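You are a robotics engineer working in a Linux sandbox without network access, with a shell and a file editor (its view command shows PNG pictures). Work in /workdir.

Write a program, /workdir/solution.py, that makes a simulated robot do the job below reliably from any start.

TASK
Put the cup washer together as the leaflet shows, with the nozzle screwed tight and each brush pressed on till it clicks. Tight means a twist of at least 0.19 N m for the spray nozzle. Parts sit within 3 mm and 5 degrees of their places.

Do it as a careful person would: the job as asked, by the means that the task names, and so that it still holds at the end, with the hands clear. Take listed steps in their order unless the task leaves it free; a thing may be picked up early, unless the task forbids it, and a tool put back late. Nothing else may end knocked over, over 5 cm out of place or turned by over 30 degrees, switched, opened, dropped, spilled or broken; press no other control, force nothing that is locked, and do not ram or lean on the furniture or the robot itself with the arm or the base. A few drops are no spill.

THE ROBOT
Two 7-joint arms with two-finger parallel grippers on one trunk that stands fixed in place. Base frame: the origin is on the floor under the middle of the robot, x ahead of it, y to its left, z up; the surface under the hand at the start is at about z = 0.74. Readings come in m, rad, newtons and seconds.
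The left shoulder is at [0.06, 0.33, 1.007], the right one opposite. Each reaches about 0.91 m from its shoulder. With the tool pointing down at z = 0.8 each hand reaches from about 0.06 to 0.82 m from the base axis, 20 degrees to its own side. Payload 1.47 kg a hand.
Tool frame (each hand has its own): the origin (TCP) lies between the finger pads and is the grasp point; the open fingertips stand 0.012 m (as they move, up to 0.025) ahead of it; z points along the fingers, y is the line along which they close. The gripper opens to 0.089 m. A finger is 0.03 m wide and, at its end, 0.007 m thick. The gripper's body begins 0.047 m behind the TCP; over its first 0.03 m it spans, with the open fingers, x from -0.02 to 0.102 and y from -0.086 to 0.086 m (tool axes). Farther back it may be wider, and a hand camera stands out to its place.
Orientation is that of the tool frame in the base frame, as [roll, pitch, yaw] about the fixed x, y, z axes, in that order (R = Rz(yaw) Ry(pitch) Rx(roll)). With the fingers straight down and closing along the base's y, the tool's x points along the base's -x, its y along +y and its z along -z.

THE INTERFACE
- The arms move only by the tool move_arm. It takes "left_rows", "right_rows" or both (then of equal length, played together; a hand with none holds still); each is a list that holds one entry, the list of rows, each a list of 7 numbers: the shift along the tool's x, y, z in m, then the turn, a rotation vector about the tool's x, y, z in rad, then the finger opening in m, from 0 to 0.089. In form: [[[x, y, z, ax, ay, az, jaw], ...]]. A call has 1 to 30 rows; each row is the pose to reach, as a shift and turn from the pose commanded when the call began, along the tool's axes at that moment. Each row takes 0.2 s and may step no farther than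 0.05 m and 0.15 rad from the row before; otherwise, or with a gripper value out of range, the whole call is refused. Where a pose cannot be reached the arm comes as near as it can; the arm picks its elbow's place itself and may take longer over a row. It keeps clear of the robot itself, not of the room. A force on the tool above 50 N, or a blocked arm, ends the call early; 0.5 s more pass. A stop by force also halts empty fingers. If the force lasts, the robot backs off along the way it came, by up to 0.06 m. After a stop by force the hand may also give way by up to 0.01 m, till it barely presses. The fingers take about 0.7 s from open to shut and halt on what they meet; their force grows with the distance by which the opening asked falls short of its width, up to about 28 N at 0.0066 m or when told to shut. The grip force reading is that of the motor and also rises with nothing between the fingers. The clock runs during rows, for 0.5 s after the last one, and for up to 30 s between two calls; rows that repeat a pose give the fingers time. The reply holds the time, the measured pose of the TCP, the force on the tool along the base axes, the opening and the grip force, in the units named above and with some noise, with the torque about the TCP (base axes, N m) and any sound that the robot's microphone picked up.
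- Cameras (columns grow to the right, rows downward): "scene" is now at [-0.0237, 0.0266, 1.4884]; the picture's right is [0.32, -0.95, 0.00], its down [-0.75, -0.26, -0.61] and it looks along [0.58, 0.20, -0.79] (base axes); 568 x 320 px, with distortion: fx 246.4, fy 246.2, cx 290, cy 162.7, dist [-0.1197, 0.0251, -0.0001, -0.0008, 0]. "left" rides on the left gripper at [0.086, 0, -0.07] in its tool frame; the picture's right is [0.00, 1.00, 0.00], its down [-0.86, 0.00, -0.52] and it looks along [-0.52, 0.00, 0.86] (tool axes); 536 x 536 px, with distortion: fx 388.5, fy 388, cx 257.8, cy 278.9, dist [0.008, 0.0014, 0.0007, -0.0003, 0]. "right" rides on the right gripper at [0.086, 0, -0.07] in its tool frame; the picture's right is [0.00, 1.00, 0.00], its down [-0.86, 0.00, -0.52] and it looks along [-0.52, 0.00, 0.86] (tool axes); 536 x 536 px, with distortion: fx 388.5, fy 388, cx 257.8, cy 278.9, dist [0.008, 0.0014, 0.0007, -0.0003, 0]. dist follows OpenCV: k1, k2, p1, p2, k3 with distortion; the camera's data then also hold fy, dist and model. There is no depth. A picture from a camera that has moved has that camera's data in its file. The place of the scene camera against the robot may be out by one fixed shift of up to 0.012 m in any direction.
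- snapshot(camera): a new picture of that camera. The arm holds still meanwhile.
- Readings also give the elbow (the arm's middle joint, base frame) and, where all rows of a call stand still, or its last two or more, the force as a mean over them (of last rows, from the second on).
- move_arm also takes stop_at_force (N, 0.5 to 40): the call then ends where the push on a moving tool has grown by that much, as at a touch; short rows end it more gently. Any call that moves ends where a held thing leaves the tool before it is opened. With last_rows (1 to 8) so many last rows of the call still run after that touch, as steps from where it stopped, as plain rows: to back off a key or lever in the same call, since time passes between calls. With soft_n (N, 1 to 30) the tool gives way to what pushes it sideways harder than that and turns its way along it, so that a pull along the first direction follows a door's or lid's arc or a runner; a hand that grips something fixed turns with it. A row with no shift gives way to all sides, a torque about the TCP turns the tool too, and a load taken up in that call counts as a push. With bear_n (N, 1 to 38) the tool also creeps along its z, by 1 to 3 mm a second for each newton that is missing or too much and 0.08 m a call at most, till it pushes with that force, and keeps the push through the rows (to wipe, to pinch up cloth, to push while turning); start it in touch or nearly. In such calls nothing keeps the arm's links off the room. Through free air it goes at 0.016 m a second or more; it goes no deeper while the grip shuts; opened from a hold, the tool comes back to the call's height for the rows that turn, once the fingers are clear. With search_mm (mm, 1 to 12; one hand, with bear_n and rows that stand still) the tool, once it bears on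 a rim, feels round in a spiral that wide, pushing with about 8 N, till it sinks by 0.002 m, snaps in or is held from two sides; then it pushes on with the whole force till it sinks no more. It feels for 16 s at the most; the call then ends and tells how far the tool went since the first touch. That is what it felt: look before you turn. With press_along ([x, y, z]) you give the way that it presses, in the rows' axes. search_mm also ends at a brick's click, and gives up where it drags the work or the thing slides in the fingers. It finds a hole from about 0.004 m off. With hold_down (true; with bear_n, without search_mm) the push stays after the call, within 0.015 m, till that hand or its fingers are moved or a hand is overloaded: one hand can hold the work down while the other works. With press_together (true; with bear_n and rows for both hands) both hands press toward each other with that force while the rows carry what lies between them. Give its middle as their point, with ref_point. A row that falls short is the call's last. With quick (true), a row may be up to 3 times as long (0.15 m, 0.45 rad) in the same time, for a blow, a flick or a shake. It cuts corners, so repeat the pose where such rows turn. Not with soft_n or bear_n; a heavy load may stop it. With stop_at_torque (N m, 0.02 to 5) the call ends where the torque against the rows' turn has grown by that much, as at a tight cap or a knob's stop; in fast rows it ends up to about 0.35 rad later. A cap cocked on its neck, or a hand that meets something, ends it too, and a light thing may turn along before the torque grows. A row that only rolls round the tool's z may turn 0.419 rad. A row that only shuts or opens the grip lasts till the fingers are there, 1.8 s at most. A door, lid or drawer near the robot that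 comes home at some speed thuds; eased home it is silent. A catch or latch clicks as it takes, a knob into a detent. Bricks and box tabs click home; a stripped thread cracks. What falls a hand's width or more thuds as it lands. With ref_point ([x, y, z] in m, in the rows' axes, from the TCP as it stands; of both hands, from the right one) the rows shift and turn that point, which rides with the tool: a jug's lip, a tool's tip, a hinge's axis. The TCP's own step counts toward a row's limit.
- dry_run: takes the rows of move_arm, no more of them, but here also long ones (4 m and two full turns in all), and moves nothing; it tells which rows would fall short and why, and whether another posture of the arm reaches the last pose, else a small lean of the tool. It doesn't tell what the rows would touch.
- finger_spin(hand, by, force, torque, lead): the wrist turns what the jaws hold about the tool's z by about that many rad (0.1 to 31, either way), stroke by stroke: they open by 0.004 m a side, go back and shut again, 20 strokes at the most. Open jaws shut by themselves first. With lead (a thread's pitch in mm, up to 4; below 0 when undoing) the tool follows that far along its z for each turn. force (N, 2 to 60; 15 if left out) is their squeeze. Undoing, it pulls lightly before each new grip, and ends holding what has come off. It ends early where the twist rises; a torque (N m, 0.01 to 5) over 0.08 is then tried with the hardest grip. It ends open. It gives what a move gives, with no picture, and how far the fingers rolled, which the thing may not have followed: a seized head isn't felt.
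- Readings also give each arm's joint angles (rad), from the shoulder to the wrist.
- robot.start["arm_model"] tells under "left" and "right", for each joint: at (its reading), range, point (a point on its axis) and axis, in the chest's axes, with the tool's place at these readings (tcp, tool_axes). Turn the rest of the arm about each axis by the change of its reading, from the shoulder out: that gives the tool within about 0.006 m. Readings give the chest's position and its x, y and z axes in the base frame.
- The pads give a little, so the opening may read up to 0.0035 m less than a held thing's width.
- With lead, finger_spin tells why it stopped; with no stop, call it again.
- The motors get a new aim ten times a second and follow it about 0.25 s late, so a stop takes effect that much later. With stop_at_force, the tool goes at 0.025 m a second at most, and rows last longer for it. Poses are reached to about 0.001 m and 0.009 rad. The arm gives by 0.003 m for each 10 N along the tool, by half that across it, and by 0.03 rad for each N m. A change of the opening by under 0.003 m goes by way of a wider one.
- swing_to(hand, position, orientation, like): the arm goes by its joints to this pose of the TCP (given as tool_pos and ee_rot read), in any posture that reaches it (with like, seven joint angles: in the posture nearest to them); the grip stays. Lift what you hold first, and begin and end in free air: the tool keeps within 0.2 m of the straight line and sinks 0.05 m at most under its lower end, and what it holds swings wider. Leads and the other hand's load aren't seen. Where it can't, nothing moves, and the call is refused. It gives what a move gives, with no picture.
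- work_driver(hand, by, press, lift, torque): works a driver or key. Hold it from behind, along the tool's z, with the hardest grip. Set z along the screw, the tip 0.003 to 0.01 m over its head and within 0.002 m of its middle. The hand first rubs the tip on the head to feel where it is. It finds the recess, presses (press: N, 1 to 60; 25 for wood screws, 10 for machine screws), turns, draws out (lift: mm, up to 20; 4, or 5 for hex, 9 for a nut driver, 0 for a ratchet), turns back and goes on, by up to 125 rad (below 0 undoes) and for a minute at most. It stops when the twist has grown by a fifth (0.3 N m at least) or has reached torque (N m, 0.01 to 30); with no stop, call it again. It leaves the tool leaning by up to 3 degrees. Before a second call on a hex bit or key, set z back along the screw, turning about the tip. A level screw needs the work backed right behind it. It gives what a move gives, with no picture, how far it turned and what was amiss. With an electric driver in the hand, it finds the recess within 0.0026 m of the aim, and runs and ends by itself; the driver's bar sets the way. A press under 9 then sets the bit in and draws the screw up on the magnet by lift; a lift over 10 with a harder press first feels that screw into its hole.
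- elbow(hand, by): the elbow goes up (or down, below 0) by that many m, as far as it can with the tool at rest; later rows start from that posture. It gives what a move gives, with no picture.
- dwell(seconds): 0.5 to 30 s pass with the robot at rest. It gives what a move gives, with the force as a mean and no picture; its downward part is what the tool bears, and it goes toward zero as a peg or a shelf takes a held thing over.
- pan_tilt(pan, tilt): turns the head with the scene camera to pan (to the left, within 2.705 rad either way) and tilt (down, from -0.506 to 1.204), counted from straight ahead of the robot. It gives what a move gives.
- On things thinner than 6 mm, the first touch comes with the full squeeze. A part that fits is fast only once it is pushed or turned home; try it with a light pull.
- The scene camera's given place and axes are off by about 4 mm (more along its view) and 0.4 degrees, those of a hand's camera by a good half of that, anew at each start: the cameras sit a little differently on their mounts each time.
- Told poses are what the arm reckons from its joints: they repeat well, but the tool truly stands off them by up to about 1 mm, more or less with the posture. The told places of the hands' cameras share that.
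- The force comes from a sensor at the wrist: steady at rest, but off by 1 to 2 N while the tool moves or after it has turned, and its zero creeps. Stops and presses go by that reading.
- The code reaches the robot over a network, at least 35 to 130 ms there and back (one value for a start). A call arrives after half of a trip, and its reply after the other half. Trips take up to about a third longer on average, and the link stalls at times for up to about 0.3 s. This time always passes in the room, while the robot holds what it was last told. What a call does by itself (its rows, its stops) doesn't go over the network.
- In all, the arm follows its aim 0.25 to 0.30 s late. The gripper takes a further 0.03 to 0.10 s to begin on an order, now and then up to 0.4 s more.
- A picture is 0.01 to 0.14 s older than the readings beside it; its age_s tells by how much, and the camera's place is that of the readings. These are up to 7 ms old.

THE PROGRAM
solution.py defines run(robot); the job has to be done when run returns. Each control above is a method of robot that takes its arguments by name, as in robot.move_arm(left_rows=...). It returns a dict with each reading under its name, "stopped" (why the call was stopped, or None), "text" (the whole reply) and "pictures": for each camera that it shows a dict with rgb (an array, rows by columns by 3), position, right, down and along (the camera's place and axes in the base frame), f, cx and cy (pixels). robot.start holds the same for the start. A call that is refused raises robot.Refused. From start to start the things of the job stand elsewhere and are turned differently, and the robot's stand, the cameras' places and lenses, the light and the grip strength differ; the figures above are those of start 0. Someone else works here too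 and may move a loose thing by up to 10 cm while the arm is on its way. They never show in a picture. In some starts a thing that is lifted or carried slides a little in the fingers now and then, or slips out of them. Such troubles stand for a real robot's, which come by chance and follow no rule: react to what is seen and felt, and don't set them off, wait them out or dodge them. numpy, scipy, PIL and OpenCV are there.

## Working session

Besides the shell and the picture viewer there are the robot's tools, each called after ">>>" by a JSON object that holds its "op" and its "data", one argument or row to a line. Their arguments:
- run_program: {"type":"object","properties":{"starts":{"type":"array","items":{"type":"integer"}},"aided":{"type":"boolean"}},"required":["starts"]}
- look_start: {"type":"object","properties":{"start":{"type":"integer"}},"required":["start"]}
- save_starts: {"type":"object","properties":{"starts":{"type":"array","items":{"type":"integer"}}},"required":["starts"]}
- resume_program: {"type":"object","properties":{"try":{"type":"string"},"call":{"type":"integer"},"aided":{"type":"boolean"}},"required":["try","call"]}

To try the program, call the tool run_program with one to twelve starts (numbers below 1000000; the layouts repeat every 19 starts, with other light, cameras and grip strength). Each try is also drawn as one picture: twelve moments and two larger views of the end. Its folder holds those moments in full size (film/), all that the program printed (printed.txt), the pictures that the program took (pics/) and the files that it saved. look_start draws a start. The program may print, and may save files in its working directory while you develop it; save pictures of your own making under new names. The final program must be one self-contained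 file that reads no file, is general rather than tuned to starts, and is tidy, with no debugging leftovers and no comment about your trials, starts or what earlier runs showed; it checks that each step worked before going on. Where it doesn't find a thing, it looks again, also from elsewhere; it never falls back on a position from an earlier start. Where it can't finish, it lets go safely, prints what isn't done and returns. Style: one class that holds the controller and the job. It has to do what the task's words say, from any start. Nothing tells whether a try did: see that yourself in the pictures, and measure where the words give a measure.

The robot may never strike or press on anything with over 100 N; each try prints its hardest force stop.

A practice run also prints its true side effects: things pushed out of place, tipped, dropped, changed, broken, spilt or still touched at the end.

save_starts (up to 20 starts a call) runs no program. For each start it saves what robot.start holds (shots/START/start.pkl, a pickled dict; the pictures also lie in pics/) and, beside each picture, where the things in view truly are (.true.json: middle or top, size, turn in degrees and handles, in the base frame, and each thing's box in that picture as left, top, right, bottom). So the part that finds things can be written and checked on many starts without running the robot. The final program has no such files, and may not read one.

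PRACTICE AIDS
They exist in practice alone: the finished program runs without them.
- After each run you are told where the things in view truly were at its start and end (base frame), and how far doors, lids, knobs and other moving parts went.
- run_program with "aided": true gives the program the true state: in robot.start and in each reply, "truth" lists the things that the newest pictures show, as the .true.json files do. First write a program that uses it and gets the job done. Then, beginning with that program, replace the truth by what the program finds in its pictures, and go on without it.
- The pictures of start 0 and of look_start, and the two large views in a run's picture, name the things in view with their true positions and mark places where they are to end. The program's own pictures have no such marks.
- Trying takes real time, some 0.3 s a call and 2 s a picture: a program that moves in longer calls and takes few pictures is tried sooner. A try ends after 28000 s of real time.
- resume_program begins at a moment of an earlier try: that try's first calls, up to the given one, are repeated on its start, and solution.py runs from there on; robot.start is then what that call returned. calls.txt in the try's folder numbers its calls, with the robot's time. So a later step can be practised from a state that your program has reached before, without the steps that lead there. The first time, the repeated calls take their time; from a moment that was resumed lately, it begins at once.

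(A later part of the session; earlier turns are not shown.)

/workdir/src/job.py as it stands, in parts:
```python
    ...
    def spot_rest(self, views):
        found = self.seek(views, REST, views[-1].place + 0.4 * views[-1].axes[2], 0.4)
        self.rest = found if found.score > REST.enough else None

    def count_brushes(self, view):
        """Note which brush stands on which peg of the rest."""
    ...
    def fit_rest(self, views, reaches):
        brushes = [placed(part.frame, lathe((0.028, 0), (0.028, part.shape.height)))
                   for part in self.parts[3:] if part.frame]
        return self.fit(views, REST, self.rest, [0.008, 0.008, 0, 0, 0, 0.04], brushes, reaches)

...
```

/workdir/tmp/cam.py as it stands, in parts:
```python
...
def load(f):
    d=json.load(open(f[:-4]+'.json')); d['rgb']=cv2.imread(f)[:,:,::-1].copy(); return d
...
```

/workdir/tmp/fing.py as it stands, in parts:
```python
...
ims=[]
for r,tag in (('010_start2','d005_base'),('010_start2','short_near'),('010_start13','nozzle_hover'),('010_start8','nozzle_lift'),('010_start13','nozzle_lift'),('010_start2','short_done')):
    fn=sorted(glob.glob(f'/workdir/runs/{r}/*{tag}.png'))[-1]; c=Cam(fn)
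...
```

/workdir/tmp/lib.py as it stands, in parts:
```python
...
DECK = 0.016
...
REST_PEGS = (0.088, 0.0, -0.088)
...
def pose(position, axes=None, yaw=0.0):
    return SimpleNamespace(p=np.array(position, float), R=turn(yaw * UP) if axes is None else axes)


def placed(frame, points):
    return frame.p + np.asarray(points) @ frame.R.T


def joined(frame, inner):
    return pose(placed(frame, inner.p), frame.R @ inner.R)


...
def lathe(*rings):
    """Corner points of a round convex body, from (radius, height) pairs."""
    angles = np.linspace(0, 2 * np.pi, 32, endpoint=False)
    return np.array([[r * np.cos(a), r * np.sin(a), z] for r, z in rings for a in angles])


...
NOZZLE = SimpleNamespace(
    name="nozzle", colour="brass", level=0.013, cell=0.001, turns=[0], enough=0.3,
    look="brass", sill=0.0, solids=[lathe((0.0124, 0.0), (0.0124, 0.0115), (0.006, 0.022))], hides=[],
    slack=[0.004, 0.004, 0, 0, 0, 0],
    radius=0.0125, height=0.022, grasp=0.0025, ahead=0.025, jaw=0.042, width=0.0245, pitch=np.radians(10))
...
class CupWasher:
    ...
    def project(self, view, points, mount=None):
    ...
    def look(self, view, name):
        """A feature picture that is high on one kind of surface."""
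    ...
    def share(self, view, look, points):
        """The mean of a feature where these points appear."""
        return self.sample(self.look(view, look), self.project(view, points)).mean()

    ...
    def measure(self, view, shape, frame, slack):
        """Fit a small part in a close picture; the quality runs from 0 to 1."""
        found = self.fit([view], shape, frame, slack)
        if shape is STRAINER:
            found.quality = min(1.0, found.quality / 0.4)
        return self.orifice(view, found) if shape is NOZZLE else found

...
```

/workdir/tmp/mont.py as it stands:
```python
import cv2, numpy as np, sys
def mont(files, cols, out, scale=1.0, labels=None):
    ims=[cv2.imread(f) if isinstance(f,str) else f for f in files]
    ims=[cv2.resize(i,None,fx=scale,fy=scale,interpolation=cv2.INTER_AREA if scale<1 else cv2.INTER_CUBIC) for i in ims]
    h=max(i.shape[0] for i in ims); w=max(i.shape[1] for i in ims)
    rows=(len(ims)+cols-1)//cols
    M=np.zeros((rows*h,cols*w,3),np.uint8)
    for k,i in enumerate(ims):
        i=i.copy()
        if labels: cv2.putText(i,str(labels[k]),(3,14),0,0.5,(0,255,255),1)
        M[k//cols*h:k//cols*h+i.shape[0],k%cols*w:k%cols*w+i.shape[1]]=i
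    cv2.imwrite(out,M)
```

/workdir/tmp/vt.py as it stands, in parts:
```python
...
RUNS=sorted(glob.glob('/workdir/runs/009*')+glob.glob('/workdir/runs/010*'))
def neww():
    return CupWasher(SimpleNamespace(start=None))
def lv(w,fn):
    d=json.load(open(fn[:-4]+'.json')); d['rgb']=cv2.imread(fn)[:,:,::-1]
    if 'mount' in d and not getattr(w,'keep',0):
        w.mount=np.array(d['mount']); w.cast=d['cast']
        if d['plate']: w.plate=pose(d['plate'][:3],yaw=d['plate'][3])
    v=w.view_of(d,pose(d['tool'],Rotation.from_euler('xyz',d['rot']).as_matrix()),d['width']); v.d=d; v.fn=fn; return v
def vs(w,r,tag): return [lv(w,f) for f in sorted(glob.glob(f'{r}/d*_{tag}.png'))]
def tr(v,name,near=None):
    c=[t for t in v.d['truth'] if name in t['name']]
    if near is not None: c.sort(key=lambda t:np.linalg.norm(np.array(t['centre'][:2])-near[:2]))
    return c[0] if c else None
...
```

```bash
cd /workdir; cut -c1-230 runs/013_start0/log.txt | grep -v "fingers rolled: 2.0\|     meas"
```

```text
  11.1 STEP survey survey
  11.1    travel [0.48  0.281 1.12 ] top 1.120 hd -0
  12.1   pic 1 survey_overview [0.48  0.281 1.12 ] hd -0 tilt 20 J3 0.10
  12.1    travel [0.49  0.374 1.12 ] top 1.120 hd 0
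  14.5   pic 2 survey_overview [0.49  0.375 1.12 ] hd 0 tilt 20 J3 -0.06
  14.5    travel [0.49  0.084 1.12 ] top 1.121 hd 0
  17.9   pic 3 survey_overview [0.49  0.084 1.121] hd 0 tilt 20 J3 0.46
  17.9 spot strainer [0.468  0.4923 0.74  ] yaw 0.0 tilt 0.0 q -1.00 s 0.76 ('err', array([2. , 2.3, 0. ]), -27.0, 0)
  17.9 spot star [0.4314 0.2806 0.74  ] yaw 0.0 tilt 0.0 q -1.00 s 0.96 ('err', array([1.4, 0.6, 0. ]), -62.0, 0)
  17.9 spot nozzle [0.4101 0.0256 0.74  ] yaw 0.0 tilt 0.0 q -1.00 s 0.94 ('err', array([6.1, 1.6, 0. ]), -69.0, 0)
  17.9    travel [0.579 0.259 0.97 ] top 1.121 hd -90
  26.7   pic 4 survey_calibrate [0.578 0.258 0.968] hd -90 tilt 0 J3 0.04
  26.7    travel [0.578 0.405 0.89 ] top 0.968 hd -100
  29.3   pic 5 survey_calibrate [0.578 0.406 0.89 ] hd -100 tilt 0 J3 -0.05
  29.3    travel [0.578 0.405 0.89 ] top 0.890 hd -10
  34.1   pic 6 survey_calibrate [0.578 0.405 0.89 ] hd -10 tilt 0 J3 -0.06
  34.1    travel [0.578 0.405 0.89 ] top 0.890 hd 80
  38.9   pic 7 survey_calibrate [0.578 0.405 0.89 ] hd 80 tilt 0 J3 -0.04
  38.9    travel [0.578 0.405 0.89 ] top 0.890 hd 150
  42.9   pic 8 survey_calibrate [0.578 0.405 0.89 ] hd 150 tilt 0 J3 -0.02
  42.9    travel [0.579 0.259 0.97 ] top 0.970 hd 90
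  46.9   pic 9 survey_calibrate [0.579 0.259 0.97 ] hd 90 tilt 0 J3 0.04
  46.9 plate [0.5746 0.4038 0.74  ] -89.89 q0.97 mount [-4.   0.2  0.2 -3.   0.4  3. ] wall 0.201 leaflet [(np.float64(-0.29), np.float64(0.105)), (np.float64(-0.26), np.float64(0.095)), (np.float64(-0.23), np.float64(0.1)), (np.f
  46.9 STEP put_on_post strainer
  48.7    travel [0.468 0.492 0.849] top 0.970 hd 128
  52.2   pic 10 strainer_inspect [0.468 0.492 0.849] hd 128 tilt 0 J3 -0.22
  52.2 inspect 0.0032 done=False strainer [0.4657 0.4901 0.7405] yaw 0.0 tilt 0.2 q 1.00 s -1.00 ('err', array([-0.3,  0.1,  0.5]), -27.0, 0)
  53.8   pic 11 strainer_inspect [0.466 0.49  0.798] hd 128 tilt 0 J3 -0.21
  53.8 inspect 0.0003 done=False strainer [0.4657 0.4898 0.7408] yaw 0.0 tilt 0.3 q 1.00 s -1.00 ('err', array([-0.2, -0.3,  0.8]), -27.0, 0)
  53.8 take strainer [0.4657 0.4898 0.7408] yaw 0.0 tilt 0.3 q 1.00 s -1.00 ('err', array([-0.2, -0.3,  0.8]), -27.0, 0)
  53.8    grip hd 128 tilt 0 gap 0.025
  60.2    took [ 0.0005 -0.      0.0005] w 0.0248 g 28.2
  60.2   pic 12 strainer_held [0.465 0.49  0.803] hd 127 tilt 1 J3 -0.22
  60.2 held strainer [0.4647 0.4902 0.7733] yaw 0.0 tilt 0.3 q 1.00 s -1.00 ('err', array([-0.3,  0.2,  1.3]), -27.0, 0)
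  60.2    travel [0.575 0.404 0.851] top 0.867 hd 127
  63.7   pic 13 strainer_held [0.575 0.404 0.845] hd 127 tilt 0 J3 -0.14
  63.7 held strainer [0.5745 0.404  0.8149] yaw 0.1 tilt 0.3 q 0.94 s -1.00 ('err', array([-0.5,  0. ,  0.9]), -27.0, 0)
  70.8 inserted [ 0.2 -0.2  0.7] F [0.5, -0.8, 0.3]
  74.3   pic 14 strainer_inspect [0.575 0.404 0.851] hd 127 tilt 0 J3 -0.06
  74.3 inspect 0.0000 done=True strainer [0.5747 0.4036 0.7603] yaw -0.0 tilt 0.1 q 1.00 s -1.00 ('err', array([-0.3, -0.4,  0.3]), -27.0, 0)
  74.3 STEP put_on_post star
  75.5    travel [0.431 0.281 0.855] top 0.855 hd 128
  78.3   pic 15 star_inspect [0.431 0.281 0.855] hd 127 tilt 0 J3 0.05
  78.3 inspect 0.0019 done=False star [0.4299 0.2796 0.7407] yaw -2.0 tilt 1.6 q 0.94 s -1.00 ('err', array([ 0. , -0.2,  0.7]), -62.0, 0)
  79.9   pic 16 star_inspect [0.43  0.28  0.804] hd 127 tilt 0 J3 0.06
  79.9 inspect 0.0004 done=False star [0.4297 0.2793 0.7403] yaw -1.9 tilt 0.7 q 0.97 s -1.00 ('err', array([-0.2, -0.7,  0.3]), -62.0, 0)
  79.9 take star [0.4297 0.2793 0.7403] yaw -1.9 tilt 0.7 q 0.97 s -1.00 ('err', array([-0.2, -0.7,  0.3]), -62.0, 0)
  79.9    grip hd 128 tilt 0 gap 0.036
  86.7    took [ 0.0006  0.     -0.    ] w 0.0248 g 28.6
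  86.7   pic 17 star_held [0.43  0.279 0.808] hd 127 tilt 0 J3 0.06
  86.7 held star [0.4295 0.2789 0.772 ] yaw -1.7 tilt 0.7 q 0.96 s -1.00 ('err', array([ 0.6, -1.1, -0. ]), -62.0, 0)
  86.7    travel [0.575 0.404 0.857] top 0.873 hd 99
  90.7   pic 18 star_held [0.575 0.404 0.852] hd 99 tilt 1 J3 -0.05
  90.7 held star [0.5746 0.4036 0.8157] yaw -29.8 tilt 0.5 q 0.90 s -1.00 ('err', array([-0.5, -1.5, -0.3]), -90.0, 1)
  95.0 inserted [-0.1 -1.1 12.2] F [0.3, -1.3, 0.6]
  97.6   pic 19 star_inspect [0.575 0.404 0.884] hd 99 tilt 1 J3 0.00
  97.6 inspect 0.0000 done=True star [0.5746 0.4019 0.7759] yaw 31.8 tilt 2.8 q 0.77 s -1.00 ('err', array([-0.1,  0.2, -0.1]), -88.0, 0)
  97.6 STEP screw_on nozzle
  99.1    travel [0.41  0.026 0.847] top 0.939 hd -22
 103.9   pic 20 nozzle_inspect [0.41  0.026 0.847] hd -23 tilt 0 J3 0.43
 103.9 inspect 0.0068 done=False nozzle [0.4034 0.0241 0.74  ] yaw 0.0 tilt 0.0 q 1.00 s -1.00 ('err', array([-0.6,  0.1,  0. ]), -69.0, 0)
 103.9    travel [0.403 0.024 0.847] top 0.847 hd -22
 105.3   pic 21 nozzle_inspect [0.404 0.024 0.848] hd -22 tilt 0 J3 0.44
 105.3 inspect 0.0002 done=False nozzle [0.4036 0.0239 0.74  ] yaw 0.0 tilt 0.0 q 1.00 s -1.00 ('err', array([-0.4, -0.1,  0. ]), -69.0, 0)
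 106.9   pic 22 nozzle_inspect [0.403 0.024 0.795] hd -23 tilt 0 J3 0.41
 106.9 inspect 0.0009 done=False nozzle [0.4028 0.0244 0.74  ] yaw 0.0 tilt 0.0 q 1.00 s -1.00 ('err', array([-1.2,  0.4,  0. ]), -69.0, 0)
 106.9 take nozzle [0.4028 0.0244 0.74  ] yaw 0.0 tilt 0.0 q 1.00 s -1.00 ('err', array([-1.2,  0.4,  0. ]), -69.0, 0)
 106.9    grip hd -22 tilt 0 gap 0.021
 113.8    took [ 0.0003 -0.0001 -0.0003] w 0.0248 g 27.6
 113.8   pic 23 nozzle_held [0.403 0.024 0.8  ] hd -22 tilt 0 J3 0.41
 113.8 held nozzle [0.4018 0.0249 0.7723] yaw -0.0 tilt 0.6 q 1.00 s -1.00 ('err', array([-1.2,  0.8,  0.3]), -69.0, 1)
 113.8    travel [0.575 0.405 0.848] top 0.942 hd 88
 120.3   pic 24 nozzle_held [0.575 0.404 0.843] hd 88 tilt 0 J3 -0.02
 120.3 held nozzle [0.574  0.4038 0.8154] yaw 110.0 tilt 0.2 q 1.00 s -1.00 ('err', array([-1. , -1.2,  0.4]), 41.0, 0)
 123.2    peck [ 0.  -0.7  4.6]
 126.8    peck [ 2.5 -0.2  5.8]
 130.3    peck [1.5 1.7 5.9]
 134.1    peck [-0.6  1.8  6. ]
 137.9    peck [-1.1 -0.7  4.8]
 142.0 inserted [-0.3 -1.9  0.2] F [0.2, -0.2, 0.5]
 144.6   pic 25 nozzle_inspect [0.574 0.402 0.886] hd 88 tilt 0 J3 -0.04
 144.6 inspect 0.0000 done=True nozzle [0.5744 0.4026 0.798 ] yaw 0.0 tilt 0.0 q 1.00 s -1.00 ('err', array([-0.6, -0.4,  0. ]), 43.0, 0)
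 145.8    travel [0.575 0.404 0.872] top 0.886 hd 158
 321.5   ! finger_spin ['fingers rolled: 1.379', 'strokes: 3', 'stopped: the twist at the wrist rose to the torque asked for'] [0.5753 0.4041 0.8213] w 0.0372 tq -0.01
 323.9   pic 26 nozzle_screw_on [0.575 0.404 0.881] hd 62 tilt 0 J3 -0.21
 323.9 STEP press_on tall
 325.2    travel [0.496 0.238 1.012] top 1.012 hd 81
 328.3   pic 27 tall_look_at [0.496 0.238 1.013] hd 81 tilt 0 J3 -0.05
 328.3    rest 1 [0.4724 0.1158] -8.7 q0.75 [False, True, False]
 328.3    rest 1 [0.4724 0.1158] -8.7 q0.84 [False, True, True]
 328.3    travel [0.491 0.235 1.012] top 1.013 hd 81
 331.3   pic 28 tall_look_at [0.491 0.235 1.012] hd 81 tilt 0 J3 -0.04
 331.3    rest 1 [0.4724 0.1157] -8.8 q0.83 [False, True, True]
 331.3    rest 1 [0.4724 0.1157] -8.8 q0.99 [True, True, True]
 331.3    travel [0.559 0.102 0.954] top 1.012 hd 0
 336.1   pic 29 tall_approach_brush [0.559 0.102 0.954] hd -0 tilt 0 J3 0.10
 336.1    rest 1 [0.4725 0.1154] -8.8 q0.97 [True, True, True]
 336.1    rest 2 [0.4725 0.1156] -8.8 q0.99 [True, True, True]
 336.1 take tall brush [0.5594 0.1021 0.756 ] yaw -8.8 tilt 0.0 q -1.00 s -1.00 ('err', array([0.4, 1.1, 0. ]), 81.0, 0)
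 336.1    grip hd 0 tilt 0 gap 0.052
 344.9    took [-0.     -0.0007  0.0001] w 0.0484 g 27.8
 344.9   pic 30 tall_held [0.56  0.102 0.926] hd -0 tilt 0 J3 0.10
 344.9 held tall brush [0.5597 0.1025 0.7884] yaw -8.8 tilt 0.0 q -1.00 s -1.00 ('err', array([-0.3,  1.5, -0.6]), 81.0, 0)
 344.9    travel [0.575 0.257 0.931] top 0.943 hd -1
 348.3   pic 31 tall_held [0.574 0.256 0.926] hd -1 tilt 0 J3 -0.01
 348.3 held tall brush [0.5751 0.257  0.788 ] yaw -9.9 tilt 0.3 q -1.00 s -1.00 ('err', array([-0.3,  1.1,  0. ]), 80.0, 0)
 352.9 inserted [0.3 0.  1.2] F [0.1, -0.2, 0.3]
 354.7   ! move_arm ['heard: snap'] [0.5752 0.2572 0.8941] w 0.0484 tq 0.03
 357.8 STEP press_on short
 358.8    travel [0.491 0.235 1.012] top 1.012 hd 81
 362.2   pic 32 short_look_at [0.491 0.234 1.013] hd 81 tilt 0 J3 0.02
 362.2    rest 1 [0.4724 0.1161] -8.7 q0.88 [True, True, False]
 362.2    rest 1 [0.4724 0.1161] -8.7 q1.00 [True, True, True]
 362.2    travel [0.472 0.116 0.919] top 1.013 hd 0
 367.0   pic 33 short_approach_brush [0.473 0.116 0.919] hd 0 tilt 0 J3 0.13
 367.0    rest 1 [0.4722 0.1152] -8.7 q0.97 [True, True, True]
 367.0    rest 2 [0.4723 0.1156] -8.9 q0.99 [True, True, True]
 367.0 take short brush [0.4723 0.1156 0.756 ] yaw -8.9 tilt 0.0 q -1.00 s -1.00 ('err', array([0.3, 0.6, 0.5]), 81.0, 0)
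 367.0    grip hd 0 tilt 0 gap 0.051
 375.8    took [0.0001 0.0003 0.0004] w 0.0484 g 28.0
 375.8   pic 34 short_held [0.472 0.115 0.892] hd 0 tilt 0 J3 0.13
 375.8 held short brush [0.4723 0.1151 0.7881] yaw -8.9 tilt 0.0 q -1.00 s -1.00 ('err', array([0.3, 0.1, 0.6]), 81.0, 0)
 375.8    travel [0.575 0.316 0.896] top 1.051 hd 79
 381.7   pic 35 short_held [0.576 0.316 0.891] hd 79 tilt 0 J3 -0.09
 381.7 held short brush [0.5758 0.3152 0.7872] yaw 70.1 tilt 0.2 q -1.00 s -1.00 ('err', array([ 0.7,  0.4, -0.3]), 160.0, 0)
 386.3   ! move_arm ['heard: snap'] [0.575  0.3155 0.8595] w 0.0484 tq 0.0
 386.3 inserted [ 0.3 -0.3  0.1] F [0.0, -0.2, -2.0]
 391.1 STEP press_on short
 392.1    travel [0.491 0.235 1.012] top 1.012 hd 81
 394.6   pic 36 short_look_at [0.49  0.235 1.012] hd 81 tilt 0 J3 -0.00
 394.6    rest 1 [0.4722 0.1162] -8.7 q1.00 [True, True, True]
 394.6    rest 1 [0.4722 0.1162] -8.7 q1.00 [True, True, True]
 394.6    travel [0.385 0.13  0.919] top 1.012 hd 0
 399.9   pic 37 short_approach_brush [0.385 0.129 0.92 ] hd -0 tilt 0 J3 0.08
 399.9    rest 1 [0.4721 0.1156] -8.6 q0.99 [True, True, True]
 399.9    rest 2 [0.4722 0.1158] -8.5 q1.00 [True, True, True]
 399.9 take short brush [0.3852 0.1289 0.756 ] yaw -8.5 tilt 0.0 q -1.00 s -1.00 ('err', array([0.2, 0.9, 0.5]), 81.0, 0)
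 399.9    grip hd 0 tilt 0 gap 0.074
 408.8    took [0.0004 0.0001 0.0003] w 0.0484 g 28.3
 408.8   pic 38 short_held [0.385 0.128 0.892] hd 0 tilt 0 J3 0.09
 408.8 held short brush [0.385  0.1278 0.7882] yaw -8.5 tilt 0.0 q -1.00 s -1.00 ('err', array([-0. , -0.2, -0.3]), 81.0, 0)
 408.8    travel [0.576 0.2   0.896] top 0.920 hd -81
 413.3   pic 39 short_held [0.576 0.199 0.891] hd -81 tilt 0 J3 -0.04
 413.3 held short brush [0.5749 0.1994 0.7874] yaw -89.8 tilt 0.2 q -1.00 s -1.00 ('err', array([-0.1,  0.3, -0.1]), 0.0, 0)
 416.3    peck [ 0.2 -0.2 16.9]
 420.2    peck [ 0.7 -0.3 17.2]
 424.0    peck [ 0.5  0.6 17.3]
 428.0    peck [-0.8  0.2 16.4]
 433.6 inserted [-0.7 -0.4  1.4] F [0.9, 0.0, 0.8]
 435.4   ! move_arm ['heard: snap'] [0.5752 0.1992 0.8594] w 0.0484 tq 0.0
 438.8    travel [0.687 0.398 1.055] top 1.055 hd 40
 443.4   pic 40 short_look_at [0.686 0.398 1.054] hd 40 tilt 0 J3 -0.35
```

```bash
cd /workdir; cut -c1-230 runs/013_start10/log.txt | grep -v "fingers rolled: 2.0\|travel\|rest [12]" | sed -n '/screw_on/,$p'; grep "plate" runs/013_start10/log.txt | cut -c1-120
```

```text
 104.8 STEP screw_on nozzle
 109.6   pic 20 nozzle_inspect [0.688 0.018 0.847] hd 45 tilt 0 J3 0.25
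 109.6      meas [-0.9 -0.7  0. ] q1.00
 109.6 inspect 0.0061 done=False nozzle [0.6894 0.0126 0.74  ] yaw 0.0 tilt 0.0 q 1.00 s -1.00 ('err', array([0.4, 1.6, 0. ]), 34.0, 0)
 112.1   pic 21 nozzle_inspect [0.69  0.017 0.85 ] hd 75 tilt 10 J3 0.24
 112.1      meas [-0.7 -1.5  0. ] q1.00
 112.1 inspect 0.0006 done=False nozzle [0.6897 0.0121 0.74  ] yaw 0.0 tilt 0.0 q 1.00 s -1.00 ('err', array([0.7, 1.1, 0. ]), 34.0, 0)
 113.8   pic 22 nozzle_inspect [0.69  0.016 0.798] hd 75 tilt 10 J3 0.28
 113.8      meas [-0.3 -1.5  0. ] q1.00
 113.8 inspect 0.0006 done=False nozzle [0.6894 0.0116 0.74  ] yaw 0.0 tilt 0.0 q 1.00 s -1.00 ('err', array([0.4, 0.6, 0. ]), 34.0, 0)
 113.8 take nozzle [0.6894 0.0116 0.74  ] yaw 0.0 tilt 0.0 q 1.00 s -1.00 ('err', array([0.4, 0.6, 0. ]), 34.0, 0)
 113.8    grip hd 75 tilt -10 gap 0.023
 120.8    took [0.0002 0.0001 0.0001] w 0.0246 g 28.5
 120.8   pic 23 nozzle_held [0.69  0.016 0.801] hd 75 tilt 10 J3 0.27
 120.8      meas [ 0.1 -0.6  0. ] q1.00
 120.8 held nozzle [0.6892 0.0113 0.7717] yaw -0.0 tilt 0.0 q 1.00 s -1.00 ('err', array([ 0.2,  0.3, -0.3]), 34.0, 0)
 125.8   pic 24 nozzle_held [0.626 0.31  0.845] hd 85 tilt 10 J3 0.23
 125.8      meas [ 0.1 -0.   0. ] q1.00
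 125.8 held nozzle [0.6255 0.3047 0.8157] yaw 10.4 tilt 0.3 q 1.00 s -1.00 ('err', array([ 0.4, -0.3, -0.3]), 45.0, 0)
 128.9    peck [-0.2 -0.4  4.8]
 132.7    peck [ 1.9 -0.   5.6]
 136.5    peck [1.4 2.2 5.7]
 140.4    peck [-0.4  1.2  5.6]
 144.2    peck [-1.8  0.3  5.7]
 148.5 inserted [-0.2 -1.9 -0.1] F [0.4, -0.7, 0.3]
 152.5   pic 25 nozzle_inspect [0.625 0.308 0.888] hd 85 tilt 10 J3 0.03
 152.5      meas [-0.1 -1.9  0. ] q1.00
 152.5 inspect 0.0000 done=True nozzle [0.6251 0.3039 0.798 ] yaw 0.0 tilt 0.0 q 1.00 s -1.00 ('err', array([0.1, 0.9, 0. ]), 46.0, 0)
 333.1   ! finger_spin ['fingers rolled: 1.361', 'strokes: 3', 'stopped: the twist at the wrist rose to the torque asked for'] [0.6252 0.3042 0.822 ] w 0.0371 tq 0.0
 335.6   pic 26 nozzle_screw_on [0.625 0.304 0.882] hd 66 tilt 0 J3 -0.20
 335.6      meas [-0.3 -1.1  0. ] q1.00
 335.6 STEP press_on tall
 340.2   pic 27 tall_look_at [0.498 0.137 1.013] hd 90 tilt 0 J3 -0.09
 345.8   pic 28 tall_approach_brush [0.587 0.013 0.953] hd 0 tilt 0 J3 0.10
 345.8 take tall brush [0.5866 0.0129 0.756 ] yaw 0.1 tilt 0.0 q -1.00 s -1.00 ('err', array([0.6, 1.9, 0. ]), 90.0, 0)
 345.8    grip hd 0 tilt 0 gap 0.058
 354.9    took [ 0.0001  0.0005 -0.0001] w 0.0488 g 28.0
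 354.9   pic 29 tall_held [0.587 0.013 0.926] hd -0 tilt 0 J3 0.10
 354.9 held tall brush [0.5869 0.0136 0.7879] yaw 0.2 tilt 0.0 q -1.00 s -1.00 ('err', array([ 0.9,  1.6, -0.1]), 90.0, 0)
 358.6   pic 30 tall_held [0.625 0.158 0.926] hd -0 tilt 0 J3 0.04
 358.6 held tall brush [0.6259 0.1584 0.7876] yaw 0.1 tilt 0.3 q -1.00 s -1.00 ('err', array([ 0.5,  1.6, -0.4]), 90.0, 1)
 363.6 inserted [ 0.3 -0.   1.2] F [-0.1, -0.1, 0.7]
 365.5   ! move_arm ['heard: snap'] [0.6258 0.1581 0.8938] w 0.0488 tq 0.05
 369.0 STEP press_on short
 373.7   pic 31 short_look_at [0.498 0.134 1.012] hd 90 tilt 0 J3 -0.03
 378.8   pic 32 short_approach_brush [0.5   0.012 0.918] hd 0 tilt 0 J3 0.16
 378.8 take short brush [0.4993 0.0124 0.756 ] yaw 0.3 tilt 0.0 q -1.00 s -1.00 ('err', array([1.3, 1.4, 0.5]), 90.0, 0)
 378.8    grip hd 0 tilt 0 gap 0.058
 387.9    took [ 0.0007 -0.0003  0.0003] w 0.0488 g 27.2
 387.9   pic 33 short_held [0.5   0.012 0.891] hd -0 tilt 0 J3 0.16
 387.9 held short brush [0.4988 0.0116 0.7873] yaw 0.3 tilt 0.0 q -1.00 s -1.00 ('err', array([ 0.8,  0.6, -0.2]), 90.0, 0)
 393.9   pic 34 short_held [0.626 0.217 0.89 ] hd 80 tilt 0 J3 -0.12
 393.9 held short brush [0.6256 0.2158 0.7871] yaw 80.5 tilt 0.5 q -1.00 s -1.00 ('err', array([ 0.8,  1.2, -0.4]), 170.0, 1)
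 398.7 inserted [ 0.5 -0.1  1.3] F [-0.3, -0.3, 0.4]
 400.6   ! move_arm ['heard: snap'] [0.6253 0.2174 0.8595] w 0.0488 tq -0.01
 403.9 STEP press_on short
 407.8   pic 35 short_look_at [0.498 0.134 1.012] hd 90 tilt 0 J3 -0.05
 413.5   pic 36 short_approach_brush [0.411 0.012 0.919] hd -0 tilt 0 J3 0.14
 413.5 take short brush [0.4109 0.0123 0.756 ] yaw 0.2 tilt 0.0 q -1.00 s -1.00 ('err', array([0.9, 1.3, 0.5]), 90.0, 0)
 413.5    grip hd 0 tilt 0 gap 0.075
 422.6    took [0.0003 0.0001 0.0007] w 0.0488 g 28.1
 422.6   pic 37 short_held [0.411 0.013 0.891] hd 0 tilt 1 J3 0.14
 422.6 held short brush [0.4112 0.0124 0.7874] yaw 0.2 tilt 0.1 q -1.00 s -1.00 ('err', array([ 1. ,  0.4, -0.1]), 90.0, 0)
 427.3   pic 38 short_held [0.626 0.1   0.891] hd -80 tilt 0 J3 0.16
 427.3 held short brush [0.6259 0.1006 0.7872] yaw -80.0 tilt 0.2 q -1.00 s -1.00 ('err', array([ 0.7,  0.4, -0.3]), 10.0, 0)
 432.1 inserted [-0.4 -0.7  1.2] F [-0.5, -1.1, 0.4]
 434.0   ! move_arm ['heard: snap'] [0.6256 0.0994 0.8598] w 0.0488 tq 0.04
 444.2   pic 39 short_look_at [0.651 0.349 1.055] hd 80 tilt 0 J3 -0.32
  49.0 plate [0.6252 0.3048 0.74  ] -89.85 q0.98 mount [ 1.9  0.  -2.  -0.6 -1.5 -3.3] wall 0.202 leaflet [(np.float64(-
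```

```bash
cd /workdir; sed -n '/^19[0-9]/,$p' runs/013_start0/calls.txt | cut -c1-200 | head -30; cd tmp; cat > t12.py <<'E'
from vt import *
C=pickle.load(open('cal.pkl','rb'))
for r in C: print(r[-8:],C[r]['mount']*1000,C[r]['plate'].p*1000)
r='/workdir/runs/013_start0'
w=neww(); v=lv(w,glob.glob(r+'/d009_*.png')[0]); v=lv(w,glob.glob(r+'/d010_*.png')[0]); print(w.mount*1000)
w.keep=1; ims=[]
for k in (4,5,7,8):
    v=lv(w,glob.glob(r+'/d%03d_*.png'%k)[0]); x=0.088 if k!=4 else 0.146
    for x in (0.088,0.0):
        z0,z1,R=(0.016,0.035,0.0057) if x else (0.02,0.063,0.005)
        c=w.project(v,placed(w.plate,[x,0,(z0+z1)/2])); K=5; H=45
        im=cv2.warpAffine(np.uint8(v.rgb[:,:,::-1]),np.array([[K,0,-(c[0]-H)*K],[0,K,-(c[1]-H)*K]]),(2*H*K,2*H*K),flags=cv2.INTER_CUBIC)
        for p in w.project(v,placed(w.plate,lathe((R,z0),(R,z1))+[x,0,0])): cv2.circle(im,tuple(np.int32((p-c+H)*K)),1,(0,0,255),-1)
        ims.append(im[::-1,::-1])
mont(ims,4,'a.png',0.9)
E
python t12.py
```

```text
190 406.8 s move_arm
191 408.8 s move_arm
192 408.8 s snapshot
193 412.3 s move_arm
194 413.3 s move_arm
195 413.4 s snapshot
196 414.4 s move_arm
197 416.3 s move_arm
198 417.3 s move_arm
199 418.3 s move_arm
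200 420.2 s move_arm
201 421.2 s move_arm
202 422.2 s move_arm
203 424.0 s move_arm
204 425.0 s move_arm
205 426.0 s move_arm
206 428.0 s move_arm
207 429.0 s move_arm
208 430.0 s move_arm
209 433.6 s move_arm
210 435.4 s move_arm
211 437.2 s move_arm
212 438.8 s move_arm
213 443.4 s move_arm
214 443.5 s snapshot
9_start3 [ 4.11  0.4   0.54  1.27  0.06 -4.27] [675.19 352.53 740.  ]
0_start0 [-3.57  0.5   0.59 -2.27 -0.89  3.32] [574.53 403.87 740.  ]
_start10 [ 1.79 -0.12 -2.04 -0.86 -0.91 -3.04] [625.2  304.68 740.  ]
_start11 [ 3.86  0.93 -2.59 -3.35  2.54 -1.38] [674.4  352.93 740.  ]
_start12 [-1.61 -0.14  1.1  -0.6   2.91  0.62] [575.38 352.81 740.  ]
_start13 [-0.21  2.21  0.65  0.3   1.69 -0.21] [624.8  402.67 740.  ]
0_start2 [-2.84  0.27  4.53  0.26 -8.52  3.88] [575.74 404.04 740.  ]
0_start4 [-1.71 -1.68  0.29  0.51 -6.34 -0.34] [675.01 302.84 740.  ]
0_start5 [-2.06  0.28  0.47  1.55 -0.03  5.34] [575.39 302.41 740.  ]
0_start6 [-0.62 -0.27 -3.58  0.01  4.25  3.26] [624.11 402.82 740.  ]
0_start7 [ 0.86 -0.7  -2.81 -2.52 -3.28 -2.62] [624.4  354.96 740.  ]
0_start8 [ 1.08  0.41 -1.93  1.22 -2.3  -1.6 ] [625.08 403.97 740.  ]
0_start9 [ 0.79  0.83 -1.97 -1.67 -2.04 -4.05] [574.6  352.56 740.  ]
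[-3.98  0.19  0.2  -3.05  0.42  2.97]
```

View /workdir/tmp/a.png

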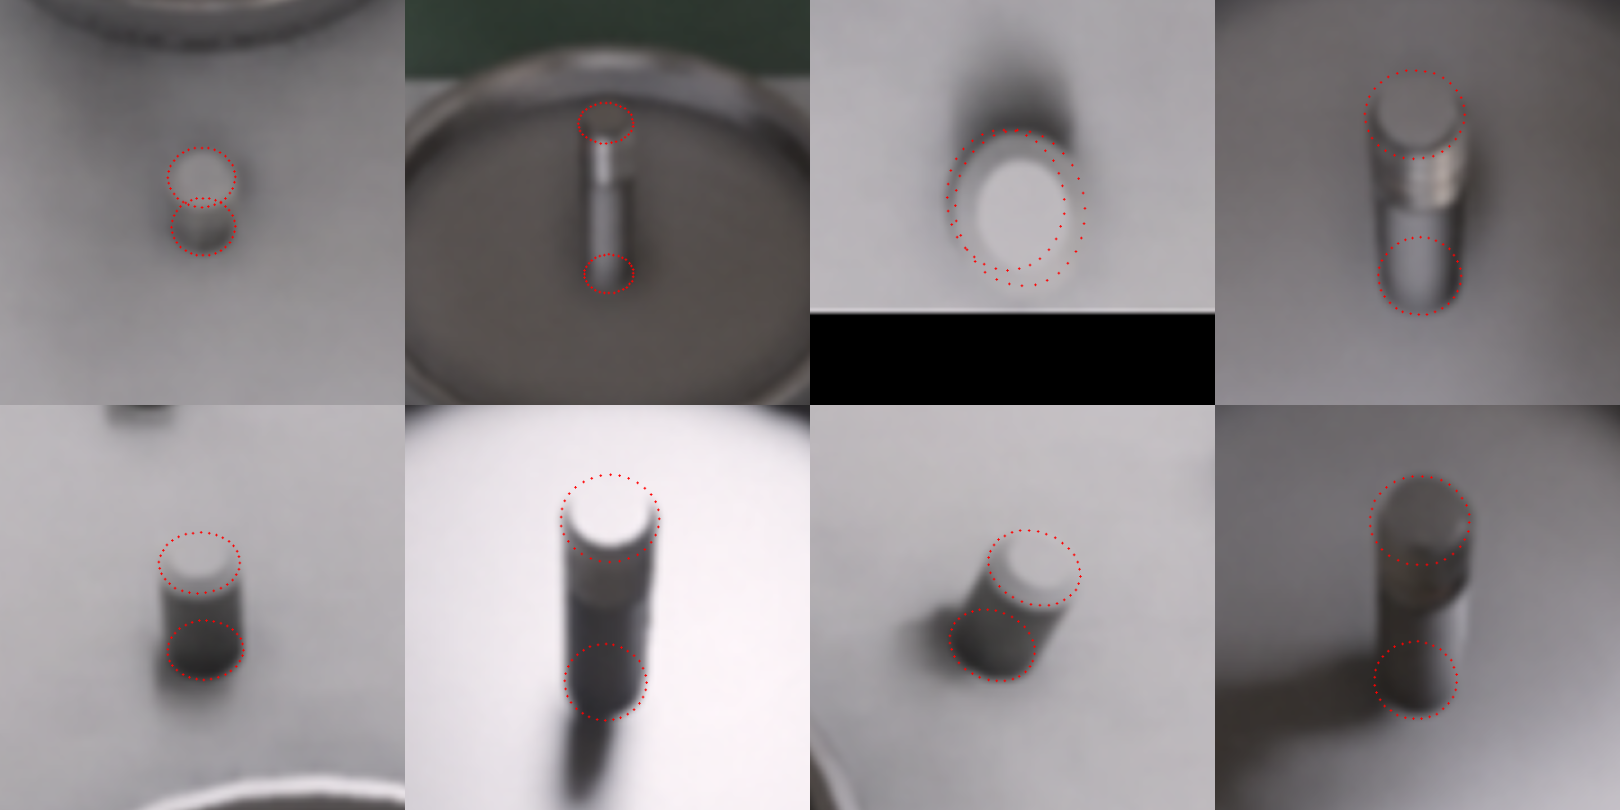

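```bash
cd /workdir/tmp; cat > t13.py <<'E'
from vt import *
ims=[]
for r,ks in (('/workdir/runs/013_start0',(27,32,36)),('/workdir/runs/013_start10',(27,31,35))):
  for k in ks:
    w=neww(); v=lv(w,glob.glob(r+'/d%03d_*.png'%k)[0]); w.spot_rest([v]); c=w.rest
    w.count_brushes(v); w.rest=w.fit_rest([v],(20,12,7,4,3)); o=[]
    for x in REST_PEGS:
        foot=joined(w.rest,pose([x,0,DECK])); ring=placed(foot,lathe((0.01,0),(0.014,0)))
        o.append('w%.2f b%.2f l%.0f'%(w.share(v,'wood',ring),w.share(v,'blue',placed(foot, lathe((0.008, 0.06), (0.008, 0.1)))),w.share(v,'light',ring)))
    print(k,'%.2f'%c.score,(c.p-w.rest.p)*1000,o)
    ims+=[np.uint8(v.rgb[::-1,::-1,::-1])]
    if k==27: ims+=[np.uint8(255*w.look(v,'wood'))[::-1,::-1,None].repeat(3,2)]
mont(ims,4,'a.png',0.75)
# nozzle height from views at several ranges
C=pickle.load(open('cal.pkl','rb'))
for r in RUNS+glob.glob('/workdir/runs/013*'):
    w=neww()
    if r in C: w.mount=C[r]['mount']; w.cast=C[r]['cast']; V=vs(w,r,'nozzle_hover')[-1:]+vs(w,r,'nozzle_near')[-1:]+vs(w,r,'nozzle_grip')[-1:]
    else: V=vs(w,r,'nozzle_inspect')[1:3]
    if len(V)<2: continue
    t=tr(V[0],'nozzle'); P=np.array(t['centre'])-[0,0,0.011]; o=[]
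    for v in V:
        f=w.measure(v,NOZZLE,pose(P),NOZZLE.slack); d=v.place-f.p-[0,0,0.022]; u=d[:2]/np.linalg.norm(d[:2])
        o.append((np.linalg.norm(d[:2])/d[2],(f.p-P)[:2]@u*1000))
    o=np.array(o); print(r[-11:],o.T[0],o.T[1],'dz %.2f'%-np.polyfit(o[:2,0],o[:2,1],1)[0])
E
python t13.py
```

```text
27 0.71 [0.14 5.11 0.  ] ['w0.23 b0.47 l28', 'w0.59 b0.00 l35', 'w0.64 b0.00 l34']
32 0.81 [1.08 3.29 0.  ] ['w1.00 b0.00 l141', 'w0.57 b0.00 l34', 'w0.61 b0.00 l31']
36 0.88 [-1.29  3.74  0.  ] ['w1.00 b0.00 l130', 'w1.00 b0.00 l124', 'w0.61 b0.00 l31']
27 0.69 [-1.09  3.77  0.  ] ['w0.25 b0.63 l26', 'w0.41 b0.00 l34', 'w0.39 b0.00 l37']
31 0.80 [-1.95  4.31  0.  ] ['w1.00 b0.00 l156', 'w0.44 b0.00 l36', 'w0.38 b0.00 l39']
35 0.88 [-1.64  3.42  0.  ] ['w1.00 b0.00 l141', 'w1.00 b0.00 l133', 'w0.39 b0.00 l36']
/009_start3 [0.55 0.88 1.13] [-0.58 -0.25 -0.42] dz -0.96
/010_start0 [0.55 0.88 1.15] [ 0.3  -0.16 -0.35] dz 1.39
010_start10 [0.53 0.86 1.1 ] [-2.31 -2.42 -2.58] dz 0.36
010_start11 [0.56 0.9  1.17] [-1.16 -1.08 -1.49] dz -0.25
010_start13 [0.55 0.88 1.  ] [-0.61 -0.36 -9.83] dz -0.75
/010_start2 [0.56 0.9  1.17] [ 0.36 -0.28 -0.65] dz 1.90
/010_start4 [0.56 0.89 1.17] [-0.68 -0.73 -1.11] dz 0.15
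/010_start5 [0.42 0.63 0.77] [-1.37 -1.01 -1.05] dz -1.69
/010_start7 [0.55 0.88 1.15] [ 0.72  0.1  -0.64] dz 1.88
/010_start8 [0.56 0.89 1.17] [-0.05 -0.39 -0.44] dz 1.04
/010_start9 [0.56 0.9  1.17] [-1.06 -1.47 -1.74] dz 1.22
013_start10 [0.71 1.14] [1.24 0.67] dz 1.35
/013_start0 [0.55 0.84] [-0.39 -1.25] dz 2.97
```

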